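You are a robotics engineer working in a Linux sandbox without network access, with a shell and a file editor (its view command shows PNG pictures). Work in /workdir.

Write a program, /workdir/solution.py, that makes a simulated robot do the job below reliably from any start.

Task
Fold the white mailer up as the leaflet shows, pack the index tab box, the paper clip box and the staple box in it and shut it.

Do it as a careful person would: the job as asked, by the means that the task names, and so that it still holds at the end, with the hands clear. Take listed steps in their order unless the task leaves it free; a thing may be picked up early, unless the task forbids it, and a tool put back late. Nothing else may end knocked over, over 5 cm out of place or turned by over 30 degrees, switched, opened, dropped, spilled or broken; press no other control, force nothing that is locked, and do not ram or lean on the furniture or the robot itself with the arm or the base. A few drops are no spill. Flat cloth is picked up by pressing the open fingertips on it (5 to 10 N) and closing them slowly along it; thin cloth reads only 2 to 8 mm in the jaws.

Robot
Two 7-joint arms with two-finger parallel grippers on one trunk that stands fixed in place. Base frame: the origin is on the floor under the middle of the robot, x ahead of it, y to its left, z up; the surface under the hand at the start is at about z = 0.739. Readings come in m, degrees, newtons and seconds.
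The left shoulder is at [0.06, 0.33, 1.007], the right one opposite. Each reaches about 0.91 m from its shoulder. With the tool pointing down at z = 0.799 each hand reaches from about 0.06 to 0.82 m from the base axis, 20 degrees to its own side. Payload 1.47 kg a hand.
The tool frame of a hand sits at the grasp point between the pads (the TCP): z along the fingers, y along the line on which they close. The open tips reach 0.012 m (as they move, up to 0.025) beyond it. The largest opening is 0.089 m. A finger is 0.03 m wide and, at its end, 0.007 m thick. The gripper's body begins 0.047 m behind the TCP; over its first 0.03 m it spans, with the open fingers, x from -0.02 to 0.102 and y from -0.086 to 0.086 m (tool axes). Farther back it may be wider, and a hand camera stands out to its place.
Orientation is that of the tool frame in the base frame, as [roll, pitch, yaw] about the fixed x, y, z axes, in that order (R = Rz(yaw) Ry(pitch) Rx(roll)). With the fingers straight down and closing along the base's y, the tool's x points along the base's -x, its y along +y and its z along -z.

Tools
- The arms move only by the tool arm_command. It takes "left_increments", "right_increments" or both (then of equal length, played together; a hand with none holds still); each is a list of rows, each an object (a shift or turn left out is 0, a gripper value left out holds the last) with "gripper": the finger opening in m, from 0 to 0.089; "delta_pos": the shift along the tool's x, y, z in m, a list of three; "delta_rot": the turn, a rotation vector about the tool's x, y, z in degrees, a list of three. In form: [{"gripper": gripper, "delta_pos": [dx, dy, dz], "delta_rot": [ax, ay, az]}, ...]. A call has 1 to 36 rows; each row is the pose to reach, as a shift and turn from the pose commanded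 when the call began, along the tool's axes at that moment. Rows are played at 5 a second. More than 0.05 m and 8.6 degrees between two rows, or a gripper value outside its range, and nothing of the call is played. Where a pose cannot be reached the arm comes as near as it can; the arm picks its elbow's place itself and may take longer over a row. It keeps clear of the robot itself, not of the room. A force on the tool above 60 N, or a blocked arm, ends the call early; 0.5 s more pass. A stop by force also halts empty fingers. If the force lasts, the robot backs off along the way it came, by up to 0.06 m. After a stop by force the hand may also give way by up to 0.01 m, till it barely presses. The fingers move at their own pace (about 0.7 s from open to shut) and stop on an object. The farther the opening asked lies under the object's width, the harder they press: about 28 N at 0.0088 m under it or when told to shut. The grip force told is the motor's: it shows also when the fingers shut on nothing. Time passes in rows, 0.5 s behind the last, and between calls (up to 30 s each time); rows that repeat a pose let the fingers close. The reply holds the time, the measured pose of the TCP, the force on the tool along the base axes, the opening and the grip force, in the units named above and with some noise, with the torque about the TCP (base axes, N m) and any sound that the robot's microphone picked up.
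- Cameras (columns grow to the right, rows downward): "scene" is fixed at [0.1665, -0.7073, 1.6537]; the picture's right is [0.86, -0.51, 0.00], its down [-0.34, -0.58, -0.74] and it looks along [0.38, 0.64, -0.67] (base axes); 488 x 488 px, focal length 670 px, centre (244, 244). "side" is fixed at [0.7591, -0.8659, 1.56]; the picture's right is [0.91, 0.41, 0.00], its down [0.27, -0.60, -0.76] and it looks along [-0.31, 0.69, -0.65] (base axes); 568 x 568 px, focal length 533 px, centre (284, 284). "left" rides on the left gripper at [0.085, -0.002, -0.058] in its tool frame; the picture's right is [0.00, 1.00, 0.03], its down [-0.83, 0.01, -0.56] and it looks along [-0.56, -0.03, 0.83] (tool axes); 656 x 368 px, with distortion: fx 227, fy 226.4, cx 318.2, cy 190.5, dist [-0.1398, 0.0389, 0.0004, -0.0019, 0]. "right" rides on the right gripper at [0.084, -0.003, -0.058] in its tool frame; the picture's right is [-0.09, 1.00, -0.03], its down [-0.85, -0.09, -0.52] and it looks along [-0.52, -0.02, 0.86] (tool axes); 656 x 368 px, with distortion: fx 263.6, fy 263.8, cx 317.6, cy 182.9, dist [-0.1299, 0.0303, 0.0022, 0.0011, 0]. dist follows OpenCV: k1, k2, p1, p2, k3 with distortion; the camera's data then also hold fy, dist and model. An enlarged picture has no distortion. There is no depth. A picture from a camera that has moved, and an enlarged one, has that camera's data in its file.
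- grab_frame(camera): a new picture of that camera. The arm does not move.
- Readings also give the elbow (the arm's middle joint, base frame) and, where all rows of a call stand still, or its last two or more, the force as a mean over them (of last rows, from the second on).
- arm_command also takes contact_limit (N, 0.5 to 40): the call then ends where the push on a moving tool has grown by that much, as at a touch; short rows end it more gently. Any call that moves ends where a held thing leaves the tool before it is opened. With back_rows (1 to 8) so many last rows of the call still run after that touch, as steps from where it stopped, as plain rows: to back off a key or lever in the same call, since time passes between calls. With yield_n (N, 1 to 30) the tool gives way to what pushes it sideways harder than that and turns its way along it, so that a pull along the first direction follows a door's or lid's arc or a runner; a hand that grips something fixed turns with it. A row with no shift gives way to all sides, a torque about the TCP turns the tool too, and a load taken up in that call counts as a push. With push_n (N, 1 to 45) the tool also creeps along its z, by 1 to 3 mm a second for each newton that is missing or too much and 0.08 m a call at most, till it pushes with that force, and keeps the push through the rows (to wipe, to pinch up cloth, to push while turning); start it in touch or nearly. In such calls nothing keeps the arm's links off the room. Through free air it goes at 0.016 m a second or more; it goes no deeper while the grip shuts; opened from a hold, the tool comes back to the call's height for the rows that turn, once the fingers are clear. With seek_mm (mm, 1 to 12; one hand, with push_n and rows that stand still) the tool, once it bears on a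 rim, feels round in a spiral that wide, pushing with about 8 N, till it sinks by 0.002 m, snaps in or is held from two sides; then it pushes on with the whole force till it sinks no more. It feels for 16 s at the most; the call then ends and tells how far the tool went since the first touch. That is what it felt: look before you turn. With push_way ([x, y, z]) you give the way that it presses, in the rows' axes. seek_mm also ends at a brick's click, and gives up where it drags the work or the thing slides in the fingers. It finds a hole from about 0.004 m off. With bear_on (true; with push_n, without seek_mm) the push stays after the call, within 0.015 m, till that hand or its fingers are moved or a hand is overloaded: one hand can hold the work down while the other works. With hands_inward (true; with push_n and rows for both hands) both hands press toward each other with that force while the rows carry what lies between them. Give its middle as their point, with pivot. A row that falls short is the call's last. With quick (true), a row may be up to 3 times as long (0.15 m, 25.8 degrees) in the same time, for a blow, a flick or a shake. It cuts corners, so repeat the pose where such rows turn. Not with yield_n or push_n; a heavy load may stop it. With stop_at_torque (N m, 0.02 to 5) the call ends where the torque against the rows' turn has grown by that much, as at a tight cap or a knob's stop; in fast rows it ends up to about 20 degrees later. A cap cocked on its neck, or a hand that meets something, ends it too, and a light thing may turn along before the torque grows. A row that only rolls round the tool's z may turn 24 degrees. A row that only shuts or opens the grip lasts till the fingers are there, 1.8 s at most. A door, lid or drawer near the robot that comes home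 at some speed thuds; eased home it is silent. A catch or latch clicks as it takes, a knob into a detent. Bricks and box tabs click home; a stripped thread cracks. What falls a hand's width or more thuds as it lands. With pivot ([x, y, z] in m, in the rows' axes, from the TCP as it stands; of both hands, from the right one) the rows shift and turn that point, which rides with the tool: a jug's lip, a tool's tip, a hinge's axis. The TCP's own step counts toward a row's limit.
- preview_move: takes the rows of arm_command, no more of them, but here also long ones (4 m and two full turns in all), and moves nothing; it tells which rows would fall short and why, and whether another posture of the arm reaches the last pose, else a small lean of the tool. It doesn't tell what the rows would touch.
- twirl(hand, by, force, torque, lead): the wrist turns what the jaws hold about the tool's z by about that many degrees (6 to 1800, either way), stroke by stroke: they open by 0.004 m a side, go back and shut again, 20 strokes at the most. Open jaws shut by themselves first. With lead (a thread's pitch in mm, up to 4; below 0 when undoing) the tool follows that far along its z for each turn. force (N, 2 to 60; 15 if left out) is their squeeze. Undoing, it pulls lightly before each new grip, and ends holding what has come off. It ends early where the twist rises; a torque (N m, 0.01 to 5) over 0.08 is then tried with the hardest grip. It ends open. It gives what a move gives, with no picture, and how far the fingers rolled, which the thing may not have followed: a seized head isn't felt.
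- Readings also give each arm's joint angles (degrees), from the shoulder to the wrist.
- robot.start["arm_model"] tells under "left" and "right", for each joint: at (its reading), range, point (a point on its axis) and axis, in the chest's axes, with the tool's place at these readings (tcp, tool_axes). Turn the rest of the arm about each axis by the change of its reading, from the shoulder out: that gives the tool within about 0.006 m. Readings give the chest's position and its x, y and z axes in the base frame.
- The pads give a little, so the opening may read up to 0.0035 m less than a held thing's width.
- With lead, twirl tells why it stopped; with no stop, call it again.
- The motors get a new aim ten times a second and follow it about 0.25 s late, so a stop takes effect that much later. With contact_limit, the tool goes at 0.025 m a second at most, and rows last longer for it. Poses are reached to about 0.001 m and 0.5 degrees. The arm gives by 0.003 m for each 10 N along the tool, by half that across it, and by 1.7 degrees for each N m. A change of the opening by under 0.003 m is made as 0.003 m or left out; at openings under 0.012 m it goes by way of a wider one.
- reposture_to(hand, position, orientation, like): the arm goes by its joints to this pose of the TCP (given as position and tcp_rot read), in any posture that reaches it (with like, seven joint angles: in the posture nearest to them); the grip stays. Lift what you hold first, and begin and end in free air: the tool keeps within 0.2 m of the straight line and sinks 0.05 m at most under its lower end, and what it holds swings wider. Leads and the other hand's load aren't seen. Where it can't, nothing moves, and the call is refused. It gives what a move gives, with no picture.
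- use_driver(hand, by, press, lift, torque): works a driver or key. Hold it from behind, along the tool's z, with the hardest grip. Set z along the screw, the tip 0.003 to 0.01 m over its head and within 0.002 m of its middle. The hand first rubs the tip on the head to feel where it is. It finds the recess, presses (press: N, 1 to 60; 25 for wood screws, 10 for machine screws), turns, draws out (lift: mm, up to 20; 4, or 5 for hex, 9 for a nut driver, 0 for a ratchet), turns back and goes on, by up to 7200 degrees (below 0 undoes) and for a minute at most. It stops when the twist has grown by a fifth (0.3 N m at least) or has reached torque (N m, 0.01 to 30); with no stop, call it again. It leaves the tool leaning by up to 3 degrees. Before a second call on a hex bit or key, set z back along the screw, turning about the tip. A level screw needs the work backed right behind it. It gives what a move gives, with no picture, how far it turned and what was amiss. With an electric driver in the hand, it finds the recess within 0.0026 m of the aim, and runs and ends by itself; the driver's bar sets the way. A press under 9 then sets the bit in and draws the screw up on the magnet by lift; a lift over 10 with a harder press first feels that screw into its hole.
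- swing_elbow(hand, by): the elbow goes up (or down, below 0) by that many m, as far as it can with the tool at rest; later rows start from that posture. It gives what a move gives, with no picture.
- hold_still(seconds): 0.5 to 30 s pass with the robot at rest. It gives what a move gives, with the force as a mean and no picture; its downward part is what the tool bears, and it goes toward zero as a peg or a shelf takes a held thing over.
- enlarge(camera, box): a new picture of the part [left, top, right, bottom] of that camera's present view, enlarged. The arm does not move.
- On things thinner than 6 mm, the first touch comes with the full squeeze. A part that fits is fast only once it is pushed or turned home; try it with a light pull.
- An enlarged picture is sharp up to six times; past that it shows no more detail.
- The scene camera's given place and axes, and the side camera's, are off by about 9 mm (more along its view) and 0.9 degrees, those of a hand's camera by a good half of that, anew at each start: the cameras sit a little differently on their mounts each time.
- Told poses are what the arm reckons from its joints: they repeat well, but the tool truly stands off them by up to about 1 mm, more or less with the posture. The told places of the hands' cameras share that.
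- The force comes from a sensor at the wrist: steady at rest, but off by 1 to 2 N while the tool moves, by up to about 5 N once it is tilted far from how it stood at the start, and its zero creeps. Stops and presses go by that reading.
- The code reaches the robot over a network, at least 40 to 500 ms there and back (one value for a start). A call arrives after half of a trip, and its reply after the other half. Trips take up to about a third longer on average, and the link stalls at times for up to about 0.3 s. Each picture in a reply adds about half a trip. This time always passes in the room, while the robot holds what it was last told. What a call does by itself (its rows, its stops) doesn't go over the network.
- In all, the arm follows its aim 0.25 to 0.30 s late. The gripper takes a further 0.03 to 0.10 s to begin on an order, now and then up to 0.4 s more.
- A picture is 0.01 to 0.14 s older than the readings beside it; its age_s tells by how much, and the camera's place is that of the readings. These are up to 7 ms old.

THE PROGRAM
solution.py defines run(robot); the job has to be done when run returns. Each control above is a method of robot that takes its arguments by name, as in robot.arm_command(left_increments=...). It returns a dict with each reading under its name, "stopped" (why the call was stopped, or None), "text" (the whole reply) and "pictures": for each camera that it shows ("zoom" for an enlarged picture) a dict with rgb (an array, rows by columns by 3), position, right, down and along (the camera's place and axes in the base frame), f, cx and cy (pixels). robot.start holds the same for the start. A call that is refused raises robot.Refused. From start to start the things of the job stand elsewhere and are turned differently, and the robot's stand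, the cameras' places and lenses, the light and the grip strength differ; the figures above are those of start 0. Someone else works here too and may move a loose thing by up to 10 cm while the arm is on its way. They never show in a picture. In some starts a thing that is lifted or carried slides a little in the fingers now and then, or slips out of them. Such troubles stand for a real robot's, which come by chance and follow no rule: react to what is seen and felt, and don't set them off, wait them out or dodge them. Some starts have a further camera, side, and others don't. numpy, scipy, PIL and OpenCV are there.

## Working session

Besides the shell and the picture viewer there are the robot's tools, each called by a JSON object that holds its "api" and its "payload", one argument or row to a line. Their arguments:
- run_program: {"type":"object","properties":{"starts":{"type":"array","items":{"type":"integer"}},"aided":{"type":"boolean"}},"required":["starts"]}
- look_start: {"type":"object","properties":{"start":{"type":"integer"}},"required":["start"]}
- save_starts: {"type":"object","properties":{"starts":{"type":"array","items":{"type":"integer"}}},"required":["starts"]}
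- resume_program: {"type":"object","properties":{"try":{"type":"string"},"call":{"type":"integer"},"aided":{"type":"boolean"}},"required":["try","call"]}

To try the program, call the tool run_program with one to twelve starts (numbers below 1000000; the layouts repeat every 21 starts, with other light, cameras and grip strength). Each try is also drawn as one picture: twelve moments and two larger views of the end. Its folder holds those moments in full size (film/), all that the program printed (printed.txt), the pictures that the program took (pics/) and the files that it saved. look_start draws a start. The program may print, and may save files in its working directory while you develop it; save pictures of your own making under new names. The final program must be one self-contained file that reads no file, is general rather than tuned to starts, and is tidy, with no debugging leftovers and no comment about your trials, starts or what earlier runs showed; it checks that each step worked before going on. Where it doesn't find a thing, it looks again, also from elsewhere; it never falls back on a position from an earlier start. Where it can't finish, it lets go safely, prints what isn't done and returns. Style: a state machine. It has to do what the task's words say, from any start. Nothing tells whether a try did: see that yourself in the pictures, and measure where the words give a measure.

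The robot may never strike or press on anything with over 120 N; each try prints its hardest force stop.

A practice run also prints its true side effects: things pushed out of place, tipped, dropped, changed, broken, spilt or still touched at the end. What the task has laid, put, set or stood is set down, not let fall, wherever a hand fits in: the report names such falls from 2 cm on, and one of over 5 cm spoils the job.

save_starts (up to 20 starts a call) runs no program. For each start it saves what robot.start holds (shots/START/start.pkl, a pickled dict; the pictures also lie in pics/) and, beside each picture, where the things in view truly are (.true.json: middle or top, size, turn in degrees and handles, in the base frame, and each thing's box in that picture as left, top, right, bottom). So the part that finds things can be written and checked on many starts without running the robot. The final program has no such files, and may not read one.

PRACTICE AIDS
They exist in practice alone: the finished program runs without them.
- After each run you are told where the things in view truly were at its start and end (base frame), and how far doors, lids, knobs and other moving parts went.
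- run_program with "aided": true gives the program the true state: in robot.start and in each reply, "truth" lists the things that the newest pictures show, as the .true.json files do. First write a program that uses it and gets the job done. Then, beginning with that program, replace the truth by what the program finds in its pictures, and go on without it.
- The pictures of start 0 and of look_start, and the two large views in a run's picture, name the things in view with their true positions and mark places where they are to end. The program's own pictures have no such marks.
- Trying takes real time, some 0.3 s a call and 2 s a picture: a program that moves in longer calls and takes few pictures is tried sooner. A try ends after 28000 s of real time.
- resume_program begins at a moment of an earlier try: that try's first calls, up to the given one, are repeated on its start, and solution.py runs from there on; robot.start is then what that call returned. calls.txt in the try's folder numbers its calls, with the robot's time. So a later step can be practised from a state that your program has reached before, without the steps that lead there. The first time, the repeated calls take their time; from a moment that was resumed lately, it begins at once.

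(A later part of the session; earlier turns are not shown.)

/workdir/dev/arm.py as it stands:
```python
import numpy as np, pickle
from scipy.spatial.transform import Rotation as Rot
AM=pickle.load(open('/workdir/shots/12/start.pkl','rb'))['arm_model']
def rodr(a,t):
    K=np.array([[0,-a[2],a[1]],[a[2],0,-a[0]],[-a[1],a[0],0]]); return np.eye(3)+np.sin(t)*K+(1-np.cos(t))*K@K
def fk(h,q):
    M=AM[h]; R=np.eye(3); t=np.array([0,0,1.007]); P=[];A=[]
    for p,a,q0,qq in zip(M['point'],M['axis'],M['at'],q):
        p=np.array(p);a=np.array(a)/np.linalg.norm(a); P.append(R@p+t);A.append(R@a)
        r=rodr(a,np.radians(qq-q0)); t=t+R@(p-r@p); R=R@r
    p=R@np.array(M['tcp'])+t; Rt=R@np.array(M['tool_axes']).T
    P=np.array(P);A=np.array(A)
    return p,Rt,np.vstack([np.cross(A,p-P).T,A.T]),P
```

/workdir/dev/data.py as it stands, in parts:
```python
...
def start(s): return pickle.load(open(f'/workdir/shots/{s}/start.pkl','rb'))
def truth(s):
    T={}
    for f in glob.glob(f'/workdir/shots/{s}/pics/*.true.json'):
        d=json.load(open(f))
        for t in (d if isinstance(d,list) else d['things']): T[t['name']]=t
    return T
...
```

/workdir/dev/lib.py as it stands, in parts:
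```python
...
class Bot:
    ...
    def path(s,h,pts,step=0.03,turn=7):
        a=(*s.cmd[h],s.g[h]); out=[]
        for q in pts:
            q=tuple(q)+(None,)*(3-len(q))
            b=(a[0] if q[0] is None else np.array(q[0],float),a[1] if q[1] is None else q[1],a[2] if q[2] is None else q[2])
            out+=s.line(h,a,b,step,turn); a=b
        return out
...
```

```bash
cd /workdir && cat dev/lib.py && cat dev/s1_base.py && cat dev/s2_walls.py
```

```text
import numpy as np, cv2, pickle, os, time
from scipy.spatial.transform import Rotation as Rot, Slerp
H=('left','right')
def rot(ax,d): return Rot.from_euler(ax,d,degrees=True).as_matrix()
def rv(v,d): v=np.array(v,float); return Rot.from_rotvec(v/np.linalg.norm(v)*np.radians(d)).as_matrix()
def unit(v): v=np.array(v,float); return v/np.linalg.norm(v)
def frame(z,x):
    z=unit(z); x=np.array(x,float); x=unit(x-z*(x@z)); return np.column_stack([x,np.cross(z,x),z])
DOWN=frame([0,0,-1],[-1,0,0])
def tipz(g):
    y=0.035465-(0.0889-g)/2
    return 0.012+np.sqrt(0.055**2-y*y)-0.042039
SH={'left':np.array([0.06,0.33,1.007]),'right':np.array([0.06,-0.33,1.007])}
def split(h,p,R):
    z=R[:,2]; ax=np.cross([0,0,-1],z); n=np.linalg.norm(ax); w=ax/max(n,1e-9)*np.arctan2(n,-z[2])
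    x=Rot.from_rotvec(-w).apply(R[:,0]); d=p-0.2*z-SH[h]; a=np.degrees(np.arctan2(d[1],d[0]))
    az=(np.degrees(np.arctan2(x[1],x[0]))-a+180)%360-180+a
    return np.array([np.degrees(w[0]),np.degrees(w[1]),az])
def join(v): return Rot.from_rotvec([v[0],v[1],0],degrees=True).as_matrix()@rot('z',v[2]+180)@DOWN
def fmt(v): return ' '.join('%.1f'%x for x in v)
class Stop(Exception): pass
class Bot:
    def __init__(s,robot):
        s.r=robot; s.last=robot.start; s.cmd={}; s.g={}
        for h in H: s.sync(h); s.g[h]=float(np.clip(s.last[h+'_opening'],0,0.089)); s.g[h]=0. if s.g[h]<0.004 else s.g[h]
        s.T={}; s.was={}; s.note(s.last); s.n=0; s.shots=[]; s.rec=[]; s.f=open('log.txt','w')
    def log(s,*a): print(*a,file=s.f,flush=True)
    def note(s,r):
        s.seen=[]
        for t in r.get('truth',[]): k=t['name'].replace('white mailer ',''); s.T[k]=t; s.seen.append(k)
    def meas(s,h): return np.array(s.last[h+'_position']),Rot.from_euler('xyz',s.last[h+'_tcp_rot'],degrees=True).as_matrix()
    def sync(s,h): s.cmd[h]=s.meas(h)
    def F(s,h): return np.array(s.last[h+'_ft_force'])
    def ang(s): return ' '.join('%s=%.0f'%(''.join(w[0] for w in k.split()),s.T[k]['now']) for k in sorted(s.seen) if abs(s.T[k].get('now',0)-s.was.get(k,0))>1.5 and not s.was.update({k:s.T[k]['now']}))
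    def rows(s,h,path):
        p0,R0=s.cmd[h]
        return [dict(delta_pos=(R0.T@(p-p0)).tolist(),delta_rot=Rot.from_matrix(R0.T@R).as_rotvec(degrees=True).tolist(),gripper=float(g)) for p,R,g in path]
    def play(s,paths,**kw):
        n=max(len(p) for p in paths.values())
        paths={h:p+[p[-1]]*(n-len(p)) for h,p in paths.items()}
        i=0
        while i<n:
            r=s.r.arm_command(**{h+'_increments':s.rows(h,p[i:i+36]) for h,p in paths.items()},**kw)
            s.last=r; s.note(r); s.n+=1
            extra=[l for l in r['text'].split('\n') if not l.startswith(('left_','right_','chest','time','left joints','right joints','stops so far'))]
            extra=' '.join(extra)
            for u,v in(('the force on the tool changed by as much as was asked','TOUCH'),("; the commanded pose now lies on the row's line, as far along as the tool got",''),('hand out of reach, approached as far as the arm can','SHORT'),(' (1 is at the shoulder)','')): extra=extra.replace(u,v)
            msg=''
            for h,p in paths.items():
                q=p[i:i+36][-1]; s.cmd[h]=(q[0],q[1]); s.g[h]=q[2]
                m=s.meas(h); e=m[0]-q[0]; s.rec.append(dict(h=h,cmd=q,meas=m,F=r[h+'_ft_force'],M=r[h+'_wrist_torque'],q=r[h+'_joint angles'],kw=kw,n=s.n,stopped=r['stopped']))
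                msg+=' %s(%s) e(%s) F(%s)'%(h[0].upper(),fmt(s.m.tip(h)*1000 if hasattr(s,'m') else m[0]*1000),fmt(e*1000),fmt(r[h+'_ft_force']))+(' o%.1f'%(r[h+'_opening']*1000) if r[h+'_opening']>0.0005 else '')
                if r['stopped'] or 'push_n' in kw or 'yield_n' in kw or 'now the measured' in r['text']: s.sync(h)
            s.log('#%d t=%.1f'%(s.n,r['time']),msg,extra,'|',s.ang())
            if r['stopped'] and 'left the tool' in r['text']:
                i+=int(r['text'].split('stopped in row ')[1].split()[0].strip(':'))-1; continue
            i+=36
            if r['stopped'] and 'contact_limit' not in kw: raise Stop()
            if r['stopped']: break
        return r
    def line(s,h,a,b,step=0.03,turn=7):
        A,B=split(h,a[0],a[1]),split(h,b[0],b[1])
        n=int(max(np.linalg.norm(b[0]-a[0])/step,np.linalg.norm(B-A)/turn))+1
        while True:
            out=[(a[0]+(b[0]-a[0])*t,join(A+(B-A)*t),b[2]) for t in np.arange(0,n+1)/n]
            if max(Rot.from_matrix(p[1].T@q[1]).magnitude() for p,q in zip(out,out[1:]))*57.3<8.3: return out[1:]
            n+=1
    def path(s,h,pts,step=0.03,turn=7):
        a=(*s.cmd[h],s.g[h]); out=[]
        for q in pts:
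            q=tuple(q)+(None,)*(3-len(q))
            b=(a[0] if q[0] is None else np.array(q[0],float),a[1] if q[1] is None else q[1],a[2] if q[2] is None else q[2])
            out+=s.line(h,a,b,step,turn); a=b
        return out
    def go(s,h,*pts,step=0.03,turn=7,**kw): return s.play({h:s.path(h,pts,step,turn)},**kw)
    def go2(s,L,R,step=0.03,turn=7,**kw): return s.play({'left':s.path('left',L,step,turn),'right':s.path('right',R,step,turn)},**kw)
    def pic(s,cam,keep=True):
        r=s.r.grab_frame(camera=cam); s.note(r); s.n+=1; p=r['pictures'][cam]
        if keep: s.shots.append(p['rgb'])
        return p
    def zoom(s,cam,box,keep=True):
        r=s.r.enlarge(camera=cam,box=[int(v) for v in box]); s.note(r); s.n+=1; p=r['pictures']['zoom']
        if keep: s.shots.append(p['rgb'])
        return p
    def look(s,cam,P,size=0.3):
        c=s.r.start['pictures'].get(cam) if cam in s.r.start.get('pictures',{}) else None
        if c is None:
            if not hasattr(s,'cams'): s.cams={}
            if cam not in s.cams: s.cams[cam]=s.pic(cam,False)
            c=s.cams[cam]
        d=np.array(P)-c['position']; z=d@c['along']; u=c['cx']+c['f']*(d@c['right'])/z; v=c['cy']+c['f']*(d@c['down'])/z; w=c['f']*size/2/z
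        n=c['rgb'].shape[0]; u=np.clip(u,w,n-w); v=np.clip(v,w,n-w)
        p=s.zoom(cam,[u-w,v-w,u+w,v+w]); s.log('  pic',len(s.shots)-1,s.ang()); return p
    def sheet(s,name='sheet.png',w=400,cols=4):
        if not s.shots: return
        ims=[]
        for i,a in enumerate(s.shots):
            k=w/max(a.shape[:2]); b=np.zeros((max(int(x.shape[0]*w/max(x.shape[:2]))+1 for x in s.shots),w,3),np.uint8); a=cv2.resize(a,None,fx=k,fy=k,interpolation=cv2.INTER_AREA)[:w,:w]
            a=(255*np.clip(a/np.percentile(a,99.5),0,1)**0.8).astype(np.uint8)
            b[:a.shape[0],:a.shape[1]]=a; cv2.putText(b,str(i),(5,20),0,0.7,(255,255,0),2); ims.append(b)
        cols=min(cols,len(ims))
        while len(ims)%cols: ims.append(ims[0]*0)
        cv2.imwrite(name,np.vstack([np.hstack(ims[i:i+cols]) for i in range(0,len(ims),cols)])[:,:,::-1])
class Box:
    """Mailer frame helper; z=0 is the desk top."""
    def __init__(s,b,z=None):
        s.b=b; b.m=s; t=b.T['white mailer']; s.o=np.array(t['centre'][:2]+[t['foot_top_z'][0] if z is None else z]); s.R=rot('z',t['yaw'])
    def P(s,tip,R,g=0,off=(0,0,0)):
        Rw=s.R@R
        return (s.o+s.R@np.array(tip,float)-Rw@(np.array(off)+[0,0,tipz(g)]),Rw,g)
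    def tip(s,h,off=(0,0,0)):
        p,R=s.b.meas(h); return s.R.T@(p+R@(np.array(off)+[0,0,tipz(s.b.last[h+'_opening'])])-s.o)
    def way(s,h,d): return (s.b.cmd[h][1].T@s.R@unit(d)).tolist()
def S(a): return np.sin(np.radians(a))
def C(a): return np.cos(np.radians(a))
def ori(az,lean=0,to=0):
    """Camera side towards azimuth az; the wrist leans by lean degrees towards azimuth to."""
    return rv([-S(to),C(to),0],lean)@rot('z',az+180)@DOWN
def run(robot):
    b=Bot(robot)
    try: ex(b)
    except Stop: b.look('scene',b.m.o,0.4); b.look('side',b.m.o,0.4)
    finally: b.sheet(); pickle.dump(b.rec,open('rec.pkl','wb'))
import sys; sys.path.insert(0,'/workdir/dev')
from arm import fk
KJ=np.array([1800,1500,900,900,1000,900,800.])
def give(b,h,F):
    """Command offset that makes the hand exert F (base axes)."""
    J=fk(h,b.last[h+'_joint angles'])[2][:3]
    return (J/KJ)@J.T@F+0.00026*np.array(F)
def hold(b,m,h,xy,R,g=0,N=20):
    b.go(h,m.P([*xy,0.025],R,g)); b.go(h,m.P([*xy,-0.01],R,g),contact_limit=3)
    p=b.cmd[h][0]; b.go(h,(p+give(b,h,[0,0,-N])-[0,0,0.001],),step=0.005)
import sys; sys.path.insert(0,'/workdir/dev')
from arm import fk
HAND={1:'left',-1:'right'}
UP=np.array([0,0,1.])
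def mir(s,R): return R if s>0 else np.diag([-1,1,1.])@R@np.diag([1,-1,1.])
def wrap(a): return (a+180)%360-180
def ik(h,p,R):
    sg=1 if h=='right' else -1
    d=p-0.25*R[:,2]-SH[h]; a=np.degrees(np.arctan2(d[1],d[0])); best=None
    for q7 in(0,120,-120):
        q=np.array([sg*a,15,0,110,0,60,q7],float)
        for i in range(80):
            p1,R1,J,_=fk(h,q); e=np.r_[p-p1,Rot.from_matrix(R@R1.T).as_rotvec()]
            J=J.copy(); J[:,2]=0
            dq=J.T@np.linalg.solve(J@J.T+1e-4*np.eye(6),e); q+=np.degrees(dq)*min(1,0.3/max(abs(dq).max(),1e-9))
            if np.linalg.norm(e)<1e-4: break
        q[6]=(q[6]+180)%360-180
        c=np.linalg.norm(e)*1e4+abs(q[4])
        if best is None or c<best[0]: best=(c,q)
    return best[1]
def jump(b,h,pose):
    q=ik(h,pose[0],pose[1])
    r=b.r.reposture_to(hand=h,position=[float(v) for v in pose[0]],orientation=Rot.from_matrix(pose[1]).as_euler('xyz',degrees=True).tolist(),like=q.tolist())
    b.last=r; b.note(r); b.n+=1; b.sync(h); b.log('#%d t=%.1f jump'%(b.n,r['time']),h,fmt((b.meas(h)[0]-pose[0])*1000),np.round(r[h+'_joint angles']),r['stopped'] or '')
def fly(b,**paths):
    b.play({h:b.path(h,p,0.045,8) for h,p in paths.items()})
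    for h in paths: b.sync(h)
def press(b,m,h,xy,R,N=30,g=0):
    w=b.cmd[h][1].T@unit(give(b,h,[0,0,-1]))
    z=0.003+0.0155*abs(R[2,0])+0.005*abs(R[2,1])
    b.go(h,m.P([*xy,z+0.002],R,g),m.P([*xy,z-0.001],R,g),step=0.012)
    b.play({h:[(*b.cmd[h],g)]*6},push_n=N,push_way=w.tolist(),bear_on=True)
def release(b,h,up=0.03):
    p=b.cmd[h][0]+give(b,h,b.F(h))
    b.go(h,(p,),(p+[0,0,up],)); b.sync(h)
def cage(b,m,goal):
    yaw=np.degrees(np.arctan2(m.R[1,0],m.R[0,0])); turn=wrap(goal[2]-yaw)
    if turn>150: turn-=360
    opts=[]
    for sx in(1,-1):
        for sy in(1,-1):
            dev=wrap(yaw+np.degrees(np.arctan2(sy*0.066,sx*0.152))-90)
            if abs(dev)<72: t=np.clip(dev+turn,-72,72)-dev; opts.append((abs(turn-t)+0.01*max(abs(dev),abs(dev+t)),sx,sy,t))
    _,sx,sy,t=min(opts)
    o0=m.o.copy(); o1=np.array([goal[0],goal[1],m.o[2]]); spec={}
    for h,k in(('left',1),('right',-1)):
        c=np.array([k*sx,k*sy,0.]); d=(o0+o1)/2+rot('z',yaw+t/2)@(c*[0.15,0.065,0])-SH[h]
        az=-45*sx*sy; az+=180*round((np.degrees(np.arctan2(d[1],d[0]))-yaw-t/2-az)/180)
        spec[h]=(c*np.array([0.153,0.067,0]),c*0.008,edge_pose(m,ori(az,6,np.degrees(np.arctan2(c[1],c[0]))),c,0.06))
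    fly(b,**{h:[P(p+e+UP*0.1),P(p+e+UP*0.02)] for h,(p,e,P) in spec.items()})
    pts={h:[P(p+e+UP*0.004),P(p+e),P(p)] for h,(p,e,P) in spec.items()}
    n=int(max(abs(t)/5,np.linalg.norm(o1-o0)/0.015))+1
    for u in np.arange(1,n+1)/n:
        m.o=o0+(o1-o0)*u; m.R=rot('z',yaw+t*u)
        for h,(p,e,P) in spec.items(): pts[h].append(P(p))
    b.go2(pts['left'],pts['right'])
    fly(b,**{h:[P(p+e/2),P(p+e+UP*0.08)] for h,(p,e,P) in spec.items()})
    b.log(b.T['white mailer']['centre'],b.T['white mailer']['yaw'],'wanted',yaw+t)
    return abs(turn-t)<3
def edge_pose(m,R,d,g):
    """Poses of the outer finger's pad edge; d points from the hinge to the free edge."""
    off=(0,g/2*np.sign(R[:,1]@d),0)
    return lambda p: m.P(p,R,g,off)
class Stroke:
    def __init__(s,b,m,h,hinge,d,L,az,N,sag=0,g=0.06,lean=4.2):
        s.__dict__.update(locals()); s.hinge=np.array([*hinge,0.]); s.d=np.array([*d,0.])
        s.P=edge_pose(m,ori(az,lean,az+90*np.sign(C(az)*d[1]-S(az)*d[0])),s.d,g)
    def at(s,u,z): return s.P(s.hinge+s.d*u+UP*z)
    def hover(s,z=0.02): return s.at(s.L+0.007,z)
    def Q(s,a,n):
        r=s.d*C(a)+UP*S(a); t=UP*C(a)-s.d*S(a); F=s.m.R@(-r*n+t*min(0.2,a*0.017)/s.L)
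        p=s.P(s.hinge+r*(s.L-0.00017*n-s.sag*(a/30)**2))
        return (p[0]+give(s.b,s.h,F),p[1],s.g)
    def pry(s,top):
        b,h,N=s.b,s.h,s.N; F0=b.F(h)
        b.go(h,s.hover(0.008),s.hover(0.002),s.hover(-0.0003))
        for i in range(6):
            if (b.F(h)-F0)[2]>1.2: break
            s.hinge[2]-=0.0007; b.go(h,s.hover(-0.0003))
        s.hinge[2]-=0.0005
        b.go(h,s.Q(0,0),s.Q(0,N/2),s.Q(0,N))
        for i in range(2):
            f=(b.F(h)-F0)@s.m.R@s.d
            if abs(f-N)<0.2*N: break
            s.L-=np.clip((N-f)*0.00065,-0.003,0.003); b.go(h,s.Q(0,N))
        b.go(h,*[s.Q(top*u,N*min(1,1.3-top*u/80)) for u in(.05,.12,.22,.34,.48,.64,.82,1)])
        if np.linalg.norm(b.F(h)-F0)<0.8: raise Stop()
        b.go(h,s.Q(top*.85,N*.4),s.Q(top*.65,N/4),s.Q(top*.5,0),s.at(s.L+0.008,s.L*S(top*.45)),s.at(s.L+0.008,s.L*S(top*.45)+0.03))
    def E(s,a,D,press=0.002):
        r=s.d*C(a)+UP*S(a)
        return s.P(s.hinge+r*s.L-(UP+s.d*0.09 if a<85 else r)*D-s.d*press+UP*0.0015)
def lean_ori(s,lean,to=0): return mir(s,ori(180+to,lean,to))
def ear(b,m,s,f,wall,top,start=-14):
    """f=+1: back ear, -1: front ear"""
    h=HAND[s]; X=np.array([1.,0,0]); M=np.array([s,1,1]); u=np.array([0,f*C(wall),S(wall)]); n=np.array([0,-f*S(wall),C(wall)])
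    def Q(e,rho=0.037,gap=0):
        R=rot('x',np.interp(e,[0,50,115,170],[10,0,0,0] if f<0 else [-10,0,2,24]))@ori(-90,45,0); o=X*S(e)-n*C(e)
        p=np.array([.0905,f*.054,0])+u*0.008+(X*C(e)+n*S(e))*rho+o*(0.0155*abs(R[:,0]@o)+0.0055*abs(R[:,1]@o)+0.0015+gap); p[2]=0.011+0.05*C(wall)*max(0,S(e))
        return m.P(p*M,mir(s,R))
    R=mir(s,ori(-90,45,0))
    if start<20: fly(b,**{h:[m.P([s*0.17,f*0.02,0.03],R),m.P([s*0.17,f*0.09,0.03],R),m.P([s*0.145,f*0.095,0.02],R)]})
    else: fly(b,**{h:[m.P([s*0.15,f*0.02,0.03],R)]})
    b.go(h,Q(start,gap=0.01),*[Q(e) for e in np.linspace(start,top,int((top-start)/15)+1)],Q(top))
    b.go(h,*[Q(e) for e in np.linspace(top-15,110,3)],m.P([s*0.09,0,0.03],R),m.P([s*0.14,0,0.035],R))
def lid_back(b,m,s):
    h=HAND[s]; R=ori(-90)
    fly(b,**{h:[m.P([s*0.17,-0.04,0.1],lean_ori(s,30)),m.P([s*0.15,-0.05,0.16],R),m.P([s*0.05,-0.045,0.155],R)]})
    b.go(h,m.P([s*0.05,0.05,0.155],R),m.P([s*0.05,0.11,0.125],R))
    fly(b,**{h:[m.P([s*0.05,0.0,0.14],R),m.P([s*0.2,-0.02,0.12],R)]})
def sweep(b,m,h,y0,f,L,keys,N):
    hinge=np.array([0,y0,0.0015]); d=np.array([0,f,0.])
    def Q(a,x,D,lean,out=0,press=0):
        R=rot('x',-f*lean)@ori(180,out,0); r=d*C(a)+UP*S(a); ax=d*S(lean)+UP*C(lean); side=d*C(lean)-UP*S(lean)
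        return m.P(hinge+[x,0,0]+r*L-(ax if a<90-lean else r)*D+side*(0.0055-press)+0.0015*(d*S(a)-UP*C(a)),R)
    a0,x0,D0,l0,o0,_=keys[0]
    q=Q(a0,x0,D0-0.06,l0,o0,-0.015)
    fly(b,**{h:[(q[0],q[1],b.g[h]),q,Q(a0,x0,D0-0.003,l0,o0,-0.012)]})
    b.go(h,*[Q(*k) for k in keys],step=0.04)
    w=b.cmd[h][1].T@unit(give(b,h,m.R@(-UP-0.4*d)))
    b.play({h:[(*b.cmd[h],0)]*7},push_n=N,push_way=w.tolist())
    b.cmd[h]=(b.cmd[h][0]-give(b,h,b.F(h)),b.cmd[h][1])
    return Q
def long_walls(b,m,N=24):
    RH=ori(-90,35,0); k=Stroke(b,m,'right',(-0.04,-0.054),(0,-1),0.065,180,12)
    fly(b,left=[m.P([0.0,0.022,0.03],RH)],right=[k.hover(0.08),k.hover()])
    press(b,m,'left',(0.0,0.022),RH)
    k.pry(48)
    release(b,'left')
    RH=ori(-90,45,0); k2=Stroke(b,m,'right',(0.104,0.054),(0,1),0.155,160,5,0,0.08,3)
    fly(b,left=[m.P([0.148,0,0.04],RH),m.P([0.148,0,0.03],RH)],right=[k.hover(0.07),k2.hover(0.07),k2.hover()])
    press(b,m,'left',(0.148,0),RH)
    k2.pry(45)
    Q=sweep(b,m,'right',0.054,1,0.157,[(a,0.112,0.018,25,10,0) for a in(12,18,26,35,45,55,65,77,89,101)]+[(112,.105,.025,25,5,0),(122,.075,.04,22,0,0),(129,.045,.07,17,0,0),(135,.02,.103,10,0,0),(146,.02,.106,5,0,0)],N)
    b.look('side',m.o+[0,0,0.05],0.36)
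    b.go('right',Q(150,.02,.106,5),Q(135,.02,.103,10),Q(129,.045,.07,17),Q(122,.075,.04,22),Q(112,.105,.025,25,5),*[Q(a,.112,.018,25,10) for a in(100,88,76,70)],Q(70,.112,-.1,15,0))
    b.sync('right')
    fly(b,right=[m.P([0.05,-0.05,0.25],ori(180)),m.P([0,-0.135,0.12],ori(180))])
    Q=sweep(b,m,'right',-0.054,-1,0.065,[(a,-.03,0.012,8,0,0.002) for a in np.linspace(14,146,12)],N)
    b.go('right',*[Q(a,-.03,.012,8) for a in(150,130,110,95,80,70)],Q(70,-.03,-.03,8)); b.sync('right')
    b.look('side',m.o+[0,0,0.05],0.36)
```

```bash
cd /workdir && cat dev/s3_side.py && echo ------------- && cat dev/s4_lid.py && echo ------------ && cat dev/all.sh dev/mk.sh dev/show.sh
```

```text
def side_up(b,m,s,top=95):
    h=HAND[s]
    k=Stroke(b,m,h,(s*0.162,-0.025),(s,0),0.070,-90,8)
    fly(b,**{h:[k.hover(0.08),k.hover()]})
    k.pry(55)
    k=Stroke(b,m,h,(s*0.093,-0.005),(s,0),0.139,-90,8)
    E=lambda a: k.E(a,0.015,0.004)
    b.go(h,k.hover(0.004),k.hover(0.001),*[E(a) for a in(6,9,12,18,26,35,45)])
    b.go(h,*[E(a) for a in np.linspace(55,top,6)])
    b.go(h,*[E(a) for a in(90,75,60,48)],k.at(0.125,0.1))
def see(b,m,s): b.look('scene',m.o+m.R@[s*0.07,0.0,0.05],0.26)
def roll_pose(m,s,al,be,lean,r=0.055,g=None,y=-0.014):
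    T=np.array([0.093,0.0015])+0.0655*np.array([C(al),S(al)]); w=np.interp(be-al,[0,120,180],[5,20,60])+al
    n=np.array([S(be),-C(be)]); ey=np.array([-C(lean),S(lean)]); ez=np.array([S(lean),C(lean)])
    I=T+0.0065*np.array([C(w),S(w)])+r*np.array([C(be),S(be)])+n*(0.0015+0.005*max(0,-n@ey))
    if g is None:
        no=np.array([S(al),-C(al)]); g=max((I-T)@ey+0.0015,((T-I)@no+0.0015)/-(ey@no))
    return edge_pose(m,mir(s,rot('y',lean)@ori(-90,7,-90)),np.array([-s,0,0.]),g)([s*I[0],y,I[1]])
def roll(b,m,s,more=None):
    h=HAND[s]; Q=lambda *a,**k: roll_pose(m,s,*a,**k)
    p,R,g=Q(90,160,40,0.046); o=m.R@[s,0,0]
    fly(b,**{h:[(p+o*0.16+UP*0.05,R,g),(p+o*0.15,R,g)]})
    b.go(h,(p+o*0.002,R,g),step=0.02); more and more()
    b.go(h,Q(90,180,25,0.048),Q(90,198,12,0.05),Q(90,210,8,0.05),Q(90,225,4,0.05),Q(90,240,0,0.05),Q(90,252,0,0.05))
def side_pose(m,s,x,z,g): return m.P([s*x,-0.012,z],ori(-90,7,-90),g)
def lock(b,m,s):
    h=HAND[s]; P=lambda *a: side_pose(m,s,*a)
    b.go(h,P(0.080,0.025,0.034),P(0.080,0.01,0.034)); o=0.024
    for i in range(6):
        b.go(h,P(0.0945-max(o-0.008,0.0095)/2,0.01,0),P(0.0945-max(o-0.008,0.0095)/2,0.01,0)); o=b.last[h+'_opening']
        if o<0.0105: break
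        b.go(h,P(0.0945-o/2,0.01,o+0.005))
    p=b.cmd[h][0]
    b.go(h,(p+give(b,h,[0,0,-25]),),(p+give(b,h,[0,0,-6]),),step=0.005)
    b.go(h,(None,None,0.035)); b.go(h,P(0.088,0.085,0.035),P(0.088,0.085,0),P(0.088,0.071,0))
    p=b.cmd[h][0]; b.go(h,(p+give(b,h,[0,0,-36]),),step=0.003)
    b.go(h,(p,),(p+UP*0.015,))
def grip_side(b,m,s,N=22):
    h=HAND[s]; P=lambda *a: side_pose(m,s,*a)
    b.go(h,P(0.09,0.085,0.035),P(0.09,0.04,0.035),P(0.09,0.04,0),P(0.09,0.04,0))
    b.go(h,(b.cmd[h][0]+give(b,h,[0,0,-N]),),step=0.005)
def draw_walls(b,m,s,lean=86,N=16):
    h=HAND[s]; R=mir(s,ori(180,lean,0))
    def Q(g,dz=0,dx=0,f=0):
        z=0.0015+np.sqrt(0.0667**2-(0.054-g/2-0.0055)**2)
        p=m.P([s*(0.092+dx),0,z+dz],R,g,(-0.0155,0,-0.016))
        return (p[0]+give(b,h,[0,0,-f]),p[1],g)
    fly(b,**{h:[m.P([s*0.17,0,0.07],mir(s,ori(-90,45,0))),Q(0.078,0.03,0.05),Q(0.078,0.012)]})
    b.go(h,Q(0.078,0.001),Q(0.078,f=N/2),Q(0.078,f=N))
    b.go(h,*[Q(g,f=N) for g in(0.07,0.062,0.054)])
    return lambda: b.go(h,*[Q(g,f=N) for g in(0.046,0.038,0.03,0.022)])
def spread(b,m,s):
    h=HAND[s]; R=mir(s,ori(180,70,0)); P=lambda x,z,g: m.P([s*x,0,z],R,g)
    fly(b,**{h:[P(0.125,0.06,0.01),P(0.115,0.028,0.01)]})
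    b.go(h,P(0.09,0.028,0.01),P(0.075,0.028,0.02),P(0.06,0.028,0.04),P(0.058,0.028,0.06)); b.pic(h)
    for g in(0.074,0.08,0.085,0.089): b.go(h,P(0.058,0.028,g))
    b.pic(h)
    b.go(h,P(0.06,0.028,0.04),P(0.075,0.028,0.02),P(0.115,0.028,0.02),P(0.15,0.07,0.02)); b.pic(h)
-------------
LID=np.array([0,0.056,0.067])
def on_lid(lam,x,u,w): return LID+rot('x',lam)@[x,-w,u]
def wing_pose(m,s,lam,phi,g,up=0,out=0):
    p=on_lid(lam,s*(0.0825+0.036*C(phi)+out),0.066+up,0.036*S(phi))
    return m.P(p,rot('x',lam)@mir(s,ori(-phi)),g)
def wings(b,m,lam=4,top=43):
    both=lambda keys,**k: b.go2(*[[wing_pose(m,s,*q) for q in keys] for s in(1,-1)],**k)
    fly(b,**{HAND[s]:[m.P([s*0.13,-0.03,0.12],ori(-90)),m.P([s*0.13,-0.03,0.18],mir(s,ori(-60)),0.04),wing_pose(m,s,lam,0,0.04,0.045)] for s in(1,-1)})
    both([(lam,0,0.04,0.02),(lam,0,0.04),(lam,0,0),(lam,0,0)])
    both([(lam,a,0) for a in np.linspace(8,97,12)])
    both([(a,97,0) for a in np.linspace(lam,top,8)])
def on_tuck(lam,tau,x,r,n=0): return on_lid(lam,x,0.1038+r*C(tau)+n*S(tau),r*S(tau)-n*C(tau))
def off_wing(m,s,lam): return [wing_pose(m,s,lam,*q) for q in((92,0),(92,0.016),(92,0.016,0.035),(92,0.016,0.04,0.08))]
def touch(m,p,n,R,gap=0):
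    """Shut fingertip on the board face whose mid-plane point is p and whose normal is n."""
    n=np.array(n,float); c=-np.array([0.0155,0.0055])*np.clip((n@R)[:2]*8,-1,1)
    return m.P(p+n*(0.0015+gap),R,0,(*c,0))
def lid_pose(m,lam,gap=0,u=0.085,x=0.0): return touch(m,on_lid(lam,x,u,0),[0,C(lam),S(lam)],ori(0),gap)
def saddle(m,lam,tau,u,r,gap=0,x=0.01):
    A=on_lid(lam,x,u,-0.0015); B=on_tuck(lam,tau,x,r,0.0015); d=B-A
    R=rot('x',np.degrees(np.arctan2(-d[1],d[2]))-90)@ori(0)
    return m.P((A+B)/2-R[:,2]*gap,R,np.linalg.norm(d))
def hold_wall(b,m,s,N=20):
    h=HAND[s]; R=mir(s,ori(-90,50,0)); P=lambda gap,dx=0: touch(m,np.array([s*(0.0925+dx),-0.015,0.0665]),UP,R,gap)
    fly(b,**{h:[(*P(0.03,0.03)[:2],b.g[h]),P(0.012,0.004)]}); b.go(h,P(0.002))
    b.go(h,(P(0)[0]+give(b,h,[0,0,-N]),),step=0.005)
def shut(b,m,lam=42,top=80):
    h='right'; P=lambda t,g,x=-0.058: m.P(on_tuck(lam,t,x,0.034),rot('x',lam+t)@mir(-1,ori(180,90,0)),g)
    see=lambda: b.look('side',m.o+UP*0.07,0.3)
    #b.go(h,*off_wing(m,-1,lam)); fly(b,right=[P(0,0.05,-0.16),P(0,0.05,-0.1)]); b.pic(h)
    #b.go(h,P(0,0.05),P(0,0),P(0,0))
    b.go('left',*off_wing(m,1,lam))
    fly(b,left=[m.P([0.17,-0.02,0.18],ori(-45)),saddle(m,lam,0,0.055,0.036,0.04,0.08),saddle(m,lam,0,0.055,0.036,0.015)]); b.go('left',saddle(m,lam,0,0.055,0.036)); b.pic('left')
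    T=np.linspace(8,top,11)
    b.go2([saddle(m,lam,max(0,t-8),0.055,0.036) for t in T],[P(t,0) for t in T],turn=8); see()
    b.go('left',saddle(m,lam,top,0.055,0.042))
    b.go(h,P(top,0.014)); b.go(h,P(top,0.014,-0.1)); b.pic(h)
    hold_wall(b,m,-1); see()
def shut2(b,m):
    h='right'; see=lambda: b.look('side',m.o+UP*0.07,0.3)
    b.go('left',*[saddle(m,*k) for k in[(44,88,.055,.042),(46,96,.055,.042),(48,104,.055,.042),(50,111,.055,.042)]]); b.pic(h); see();  b.log(b.T['white mailer']['centre'],b.T['white mailer']['yaw'])
    b.go('left',*[saddle(m,*k) for k in[(54,112,.057,.042),(58,112,.059,.04),(62,111,.06,.037),(67,107,.06,.032)]]); b.pic(h)
    b.go('left',saddle(m,67,95,.058,.032),saddle(m,67,95,.058,.032,0.04)); b.pic(h)
    fly(b,left=[lid_pose(m,60,0.03),lid_pose(m,60,0.025),lid_pose(m,60,0.02)])
    b.go('left',*[lid_pose(m,a,-0.002) for a in(60,65,70,75,80,85)]); b.pic(h)
    for g in(-0.002,-0.005,-0.009): b.go('left',lid_pose(m,90,g))
    b.pic(h); b.go('left',lid_pose(m,90),lid_pose(m,90,0.08,x=0.15)); release(b,h); see(); b.r.hold_still(seconds=10); see()
------------
#!/bin/bash
# usage: all.sh N pattern : grep the last N runs' logs
cd /workdir; for d in $(ls -d runs/* | tail -$1); do echo $d; grep -E "$2" $d/log.txt | sed -E "s/\['stops so far: [0-9]+'\]//; s/; the commanded pose is now the measured one//g; s/ +/ /g" | tail -n ${4:-40} | cut -c1-${3:-200}; done
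#!/bin/bash
# usage: dev/mk.sh < experiment body
cat /workdir/dev/lib.py /workdir/dev/s[0-9]_*.py - > /workdir/solution.py; python3 -m py_compile /workdir/solution.py
#!/bin/bash
cd /workdir; d=$(ls -d runs/* | tail -1); echo $d $(date +%T); sed -E "s/\['stops so far: [0-9]+'\]//; s/; the commanded pose is now the measured one//g; s/ +/ /g" $d/log.txt | tail -n ${2:-60} | cut -c1-${1:-330}; rm -f /tmp/m.png; cp $d/sheet.png /tmp/m.png 2>/dev/null
```

```bash
cd /workdir && cat dev/clr.py dev/geo.py dev/data.py && ls runs | tail -30 && ls runs/049_start16
```

```text
import numpy as np, cv2
from lib import *
def poly(pts,step=0.003):
    P=np.array(pts,float); out=[]
    for a,b in zip(P,np.roll(P,-1,0)):
        n=int(np.linalg.norm(b-a)/0.0015)+1; out+=[a+(b-a)*t for t in np.arange(n)/n]
    c=(P*1e4).astype(np.float32)
    out+=[(x,y) for x in np.arange(P[:,0].min(),P[:,0].max(),step) for y in np.arange(P[:,1].min(),P[:,1].max(),step) if cv2.pointPolygonTest(c,(x*1e4,y*1e4),False)>0]
    return np.c_[np.array(out),np.zeros(len(out))]
def rc(x0,x1,y0,y1): return poly([(x0,y0),(x1,y0),(x1,y1),(x0,y1)])
PAN={'base':(None,None,None,rc(-.093,.093,-.054,.054)),'fw':('base',(0,-.054,0),(-1,0,0),rc(-.0905,.0905,-.119,-.054)),'bw':('base',(0,.054,0),(1,0,0),rc(-.0905,.0905,.054,.1195)),
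 'l':('bw',(0,.1195,0),(1,0,0),rc(-.0825,.0825,.1195,.2233)),'tf':('l',(0,.2233,0),(1,0,0),poly([(-.077,.2233),(.077,.2233),(.077,.263),(.071,.277),(.057,.283),(-.057,.283),(-.071,.277),(-.077,.263)]))}
for s,k in((1,'r'),(-1,'l')):
    M=np.array([s,1,1]); ax=(0,-s,0)
    for f,w in((-1,'f'),(1,'b')): PAN[k+w+'e']=(w+'w',(s*.0905,0,0),ax,poly([(.0905,.0565),(.141,.0565),(.141,.101),(.116,.116),(.0905,.118)])*[s,f,1])
    PAN[k+'ow']=('base',(s*.093,0,0),ax,rc(.093,.1585,-.055,.055)*M); PAN[k+'wt']=(k+'ow',(s*.1585,0,0),ax,rc(.1585,.165,-.052,.052)*M); PAN[k+'iw']=(k+'wt',(s*.165,0,0),ax,rc(.165,.231,-.051,.051)*M)
    PAN[k+'lw']=('l',(s*.0825,0,0),ax,poly([(.0825,.121),(.103,.127),(.12,.138),(.132,.152),(.137,.165),(.137,.197),(.0825,.217)])*M)
def pose(k,A):
    par,o,ax,_=PAN[k]
    if par is None: return np.eye(3),np.array([0,0,.0015])
    R,t=pose(par,A); r=rv(ax,A.get(k,0)); o=np.array(o); return R@r,t+R@(o-r@o)
def cloud(A): return {k:PAN[k][3]@pose(k,A)[0].T+pose(k,A)[1] for k in PAN}
def boxes(g):
    t=tipz(g); B=[]
    def add(n,x0,x1,y0,y1,z0,z1,R=np.eye(3)): B.append((n,np.array([x0+x1,y0+y1,z0+z1])/2,abs(np.array([x1-x0,y1-y0,z1-z0]))/2,R))
    for s in(1,-1):
        add('plate',-.0155,.0155,s*g/2,s*(g/2+.0055),t-.04,t); add('rib',-.008,.008,s*g/2,s*(g/2+.013),t-.04,t-.012)
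        add('link',-.012,.012,s*g/2,s*(g/2+.022),t-.06,t-.04); add('link',-.016,.016,s*g/4,s*(.052+g*.38),-.08,t-.058)
    add('body',-.022,.022,-.045,.045,-.077,-.047); add('body',-.037,.037,-.05,.05,-.15,-.077); add('block',-.056,0,-.02,.02,-.12,-.08); add('wrist',-.042,.042,-.042,.042,-.26,-.15)
    add('cam',.0775,.1125,-.0175,.0175,-.0905,-.0555,rot('y',-33)); add('rod',.02,.1,-.006,.006,-.111,-.099,rot('y',-42))
    return B
def clear(A,p,R,g,skip=(),n=3,C=None):
    out={}
    for k,P in (C or cloud(A)).items():
        Q=(P-p)@R
        for nm,c,e,r in boxes(g):
            if (nm,k) in skip or (nm,'*') in skip: continue
            d=abs((Q-c)@r)-e; v=(np.linalg.norm(np.maximum(d,0),axis=1)+np.minimum(d.max(1),0)).min()-.0015
            out[nm+'/'+k]=min(v,out.get(nm+'/'+k,9))
    for nm,c,e,r in boxes(g): out[nm+'/desk']=min(out.get(nm+'/desk',9),(p+R@c)[2]-abs((R@r)[2])@e)
    return sorted((round(v*1000,1),k) for k,v in out.items())[:n]
def tcp(tip,R,g=0,off=(0,0,0)): return np.array(tip)-R@(np.array(off)+[0,0,tipz(g)])
def show(l): return ' '.join('%s:%.0f'%(k,v) for v,k in l)
import numpy as np, cv2
def proj(c,P):
    d=np.asarray(P)-c['position']; z=d@c['along']; x=(d@c['right'])/z; y=(d@c['down'])/z
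    if c.get('dist') is not None:
        k1,k2,p1,p2,k3=c['dist']; r=x*x+y*y; k=1+r*(k1+r*(k2+r*k3))
        x,y=x*k+2*p1*x*y+p2*(r+2*x*x),y*k+p1*(r+2*y*y)+2*p2*x*y
    return np.stack([c['cx']+c['f']*x,c['cy']+c.get('fy',c['f'])*y],-1)
def rect(c,o,ex,ey,xr,yr,res):
    X,Y=np.meshgrid(np.arange(xr[0],xr[1],res),np.arange(yr[1],yr[0],-res))
    uv=(proj(c,np.array(o)+X[...,None]*np.array(ex)+Y[...,None]*np.array(ey))-0.5).astype(np.float32)
    return cv2.remap(c['rgb'],uv[...,0],uv[...,1],cv2.INTER_CUBIC)
def grid(im,xr,yr,res,step=0.01,lab=2):
    im=im.copy(); o=im.copy()
    for i in range(int(np.ceil(xr[0]/step)),int(xr[1]/step)+1):
        u=int(round((i*step-xr[0])/res)); cv2.line(o,(u,0),(u,im.shape[0]),(255,0,0) if i%5==0 else (0,0,255),1)
    for i in range(int(np.ceil(yr[0]/step)),int(yr[1]/step)+1):
        v=int(round((yr[1]-i*step)/res)); cv2.line(o,(0,v),(im.shape[1],v),(255,0,0) if i%5==0 else (0,0,255),1)
    im=cv2.addWeighted(im,0.75,o,0.25,0)
    for i in range(int(np.ceil(xr[0]/step)),int(xr[1]/step)+1):
        if i%lab==0: cv2.putText(im,str(int(round(i*step*1000))),(int((i*step-xr[0])/res)-8,12),0,0.35,(255,255,0),1)
    for i in range(int(np.ceil(yr[0]/step)),int(yr[1]/step)+1):
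        if i%lab==0: cv2.putText(im,str(int(round(i*step*1000))),(0,int((yr[1]-i*step)/res)+4),0,0.35,(255,255,0),1)
    return im
import pickle,json,glob,numpy as np
def start(s): return pickle.load(open(f'/workdir/shots/{s}/start.pkl','rb'))
def truth(s):
    T={}
    for f in glob.glob(f'/workdir/shots/{s}/pics/*.true.json'):
        d=json.load(open(f))
        for t in (d if isinstance(d,list) else d['things']): T[t['name']]=t
    return T
STARTS=[*range(20),*range(21,41)]
033_start1
033_start3
033_start8
034_start16
035_start16
036_start16
037_start16
038_start16
039_start16
040_start16
041_start16
042_start16
043_start16
044_start16
045_start16
046_start16
047_start16
048_start16
049_start16
050_start16
051_start16
052_start16
053_start16
054_start16
055_start16
056_start16
058_start11
058_start12
058_start19
058_start8
calls.txt
film
film.png
log.txt
pics
printed.txt
rec.pkl
sheet.png
solution.py
```

```bash
cd /workdir && for r in 034 041 043 047 049 050 055 056; do echo "== $r"; sed -n '/^def ex(b)/,$p' runs/${r}_start16/solution.py; done; cat runs/058_start8/log.txt | cut -c1-200 | head -30; ls runs/058_start8
```

```text
== 034
def ex(b):
    b.pic('scene',False); m=Box(b)
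    fly(b,right=[m.P([-0.19,-0.08,0.13],ori(-90)),m.P([-0.19,-0.04,0.1],mir(-1,ori(-90,45,0)))])
    ear(b,m,-1,-1,78,176); ear(b,m,-1,1,78,176)
    R=mir(-1,ori(-90,45,0)); press(b,m,'right',(-0.14,0),R,25)
    release(b,'left')
    ear(b,m,1,-1,76,176); ear(b,m,1,1,76,176)
    b.look('side',m.o,0.3); b.pic('left'); b.log(b.T['white mailer']['centre'],m.o)
    fly(b,left=[m.P([0.2,-0.02,0.08],ori(-90,20,0))])
    side_up(b,m,1); see(b,m,1); roll(b,m,1)
== 041
def ex(b):
    b.pic('scene',False); m=Box(b); b.g['left']=0.03
    release(b,'right'); more=draw_walls(b,m,-1)
    roll(b,m,1,more)
== 043
def ex(b):
    b.pic('scene',False); m=Box(b); b.g['left']=0.06
    release(b,'right'); more=draw_walls(b,m,-1)
    roll(b,m,1,more)
== 047
def ex(b):
    b.pic('scene',False); m=Box(b); h='left'; s=1
    R=ori(-90,7,-90); b.g[h]=0.035
    P=lambda x,z,g: m.P([x,-0.012,z],R,g)
    p=b.cmd['right'][0]; b.go('right',(p-UP*0.0012,None,0.026),(p-UP*0.0025,None,0.021))
    b.pic('scene',False); b.log(b.ang())
    b.go(h,P(0.088,0.085,0),P(0.088,0.075,0)); b.go(h,P(0.088,0.071,0))
    p=b.cmd[h][0]
    for f in(8,16,24,34): b.go(h,(p+give(b,h,[0,0,-f]),),step=0.004)
    b.zoom('right',[250,110,390,220])
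    release(b,h,0.04)
    release(b,'right',0.03); see(b,m,1); b.pic(h); b.pic('right')
== 049
def ex(b):
    b.pic('scene',False); m=Box(b)
    fly(b,right=[(b.cmd['right'][0]+m.R@[-0.06,0,0.0],)])
    grip_side(b,m,1); spread(b,m,-1); side_up(b,m,-1); see(b,m,-1); roll(b,m,-1); see(b,m,-1); lock(b,m,-1); b.pic('right'); see(b,m,-1)
== 050
def ex(b):
    b.pic('scene',False); m=Box(b); b.g['left']=0
    fly(b,right=[m.P([-0.15,-0.03,0.12],ori(-90))])
    release(b,'left',0); p,R=b.cmd['left']
    b.go('left',(p+[0,0,0.003],),(p+[-0.085,0,0.003],),(p+[-0.085,0,0],)); b.go('left',(None,None,0.035)); b.go('left',(p+[-0.085,0,0.05],))
    b.pic('scene',False); m=Box(b); b.log(m.o,b.T['white mailer']['yaw'])
    wings(b,m); crease_tuck(b,m,b.T['lid']['now']-2)
== 055
def ex(b):
    b.pic('scene',False); m=Box(b); b.log(m.o,b.T['white mailer']['yaw']); m.o=np.array([.449,-.002,.746]); m.R=rot('z',86)
    b.g={h:0. for h in H}
    shut(b,m)
== 056
def ex(b):
    b.pic('scene',False); m=Box(b); b.log(m.o,b.T['white mailer']['yaw'])
    shut2(b,m)
[array([-0.4, -0.1, -0.2]), array([-1. ,  0.8, -0.1])] [array([  4.,   4.,  17., 109., -17.,  63., 103.]), array([  4.,   4.,  17., 109., -17.,  63., 104.])]
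[array([ 0.3, -0.6, -0.2]), array([-0.1,  0. , -0.1])] [array([   9.,   -9.,  -17.,  135.,   58.,   42., -119.]), array([   8.,   -9.,  -16.,  135.,   57.,   42., -118.])]
[array([-0.1, -0.1, -0.2]), array([ 0.4, -0.3,  0.1])] [array([ 14.,   9.,   4., 107.,  -0.,  64.,  18.]), array([ 14.,   9.,   4., 107.,  -1.,  64.,  19.])]
calls.txt
film
film.png
log.txt
pics
printed.txt
solution.py
views.pkl
```

```bash
cd /workdir && cat > /tmp/v.py <<'E'
import pickle,cv2,numpy as np,sys
V=pickle.load(open(f'runs/058_start{sys.argv[1]}/views.pkl','rb'))
ims=[v[1][0]['rgb'] for v in V]
print({k:(v if k!='rgb' else v.shape) for k,v in V[0][1][0].items()})
cv2.imwrite('/tmp/m.png',np.vstack([np.hstack(ims[i:i+2]) for i in range(0,8,2)])[:,:,::-1])
E
python3 /tmp/v.py 12; python3 - <<'E'
import sys; sys.path.insert(0,'/workdir/dev')
from data import *
T=truth(12)
for k,t in T.items(): print(k,{a:b for a,b in t.items() if a!='name'} if 'box' in k or k=='white mailer' or 'leaf' in k or 'lid' in k else '')
print(start(12).keys())
E
```

```text
{'position': array([0.534 , 0.2536, 1.1762]), 'right': array([ 0.0186, -0.9996,  0.0185]), 'down': array([-0.9981, -0.0176,  0.0585]), 'along': array([-0.0583, -0.0196, -0.9981]), 'f': 248.9, 'cx': 330.9, 'cy': 187.9, 'fy': 248.5, 'dist': array([-0.14  ,  0.0417,  0.0005, -0.0002,  0.    ]), 'model': 'radial', 'age_s': 0.121, 'rgb': (368, 656, 3)}
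white mailer {'centre': [0.513, 0.039, 0.737], 'size': [0.186, 0.108, 0.003], 'yaw': -90.0, 'tilt': 0, 'foot_top_z': [0.736, 0.739], 'box': [197, 132, 323, 199]}
index tab box {'centre': [0.878, -0.277, 0.743], 'size': [0.097, 0.054, 0.015], 'yaw': -166.0, 'tilt': 0, 'foot_top_z': [0.736, 0.751], 'box': [129, 290, 171, 324]}
white mailer inside 
paper clip box {'centre': [0.651, -0.209, 0.744], 'size': [0.073, 0.048, 0.017], 'yaw': 108.0, 'tilt': 0, 'foot_top_z': [0.736, 0.753], 'box': [117, 218, 167, 253]}
staple box {'centre': [0.388, 0.296, 0.744], 'size': [0.069, 0.04, 0.016], 'yaw': -135.0, 'tilt': 0, 'foot_top_z': [0.736, 0.752], 'box': [416, 58, 472, 120]}
white mailer left front ear 
white mailer left outer wall 
white mailer left wall top 
white mailer front wall 
white mailer left inner wall 
white mailer right inner wall 
white mailer left back ear 
white mailer right wall top 
white mailer back wall 
white mailer right front ear 
white mailer right outer wall 
dict_keys(['stopped', 'text', 'time', 'left_position', 'left_tcp_rot', 'left_ft_force', 'left_wrist_torque', 'left_opening', 'left_grasp_force', 'left_joint angles', 'left_elbow', 'right_position', 'right_tcp_rot', 'right_ft_force', 'right_wrist_torque', 'right_opening', 'right_grasp_force', 'right_joint angles', 'right_elbow', 'chest position', 'chest axes', 'pictures', 'arm_model'])
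```

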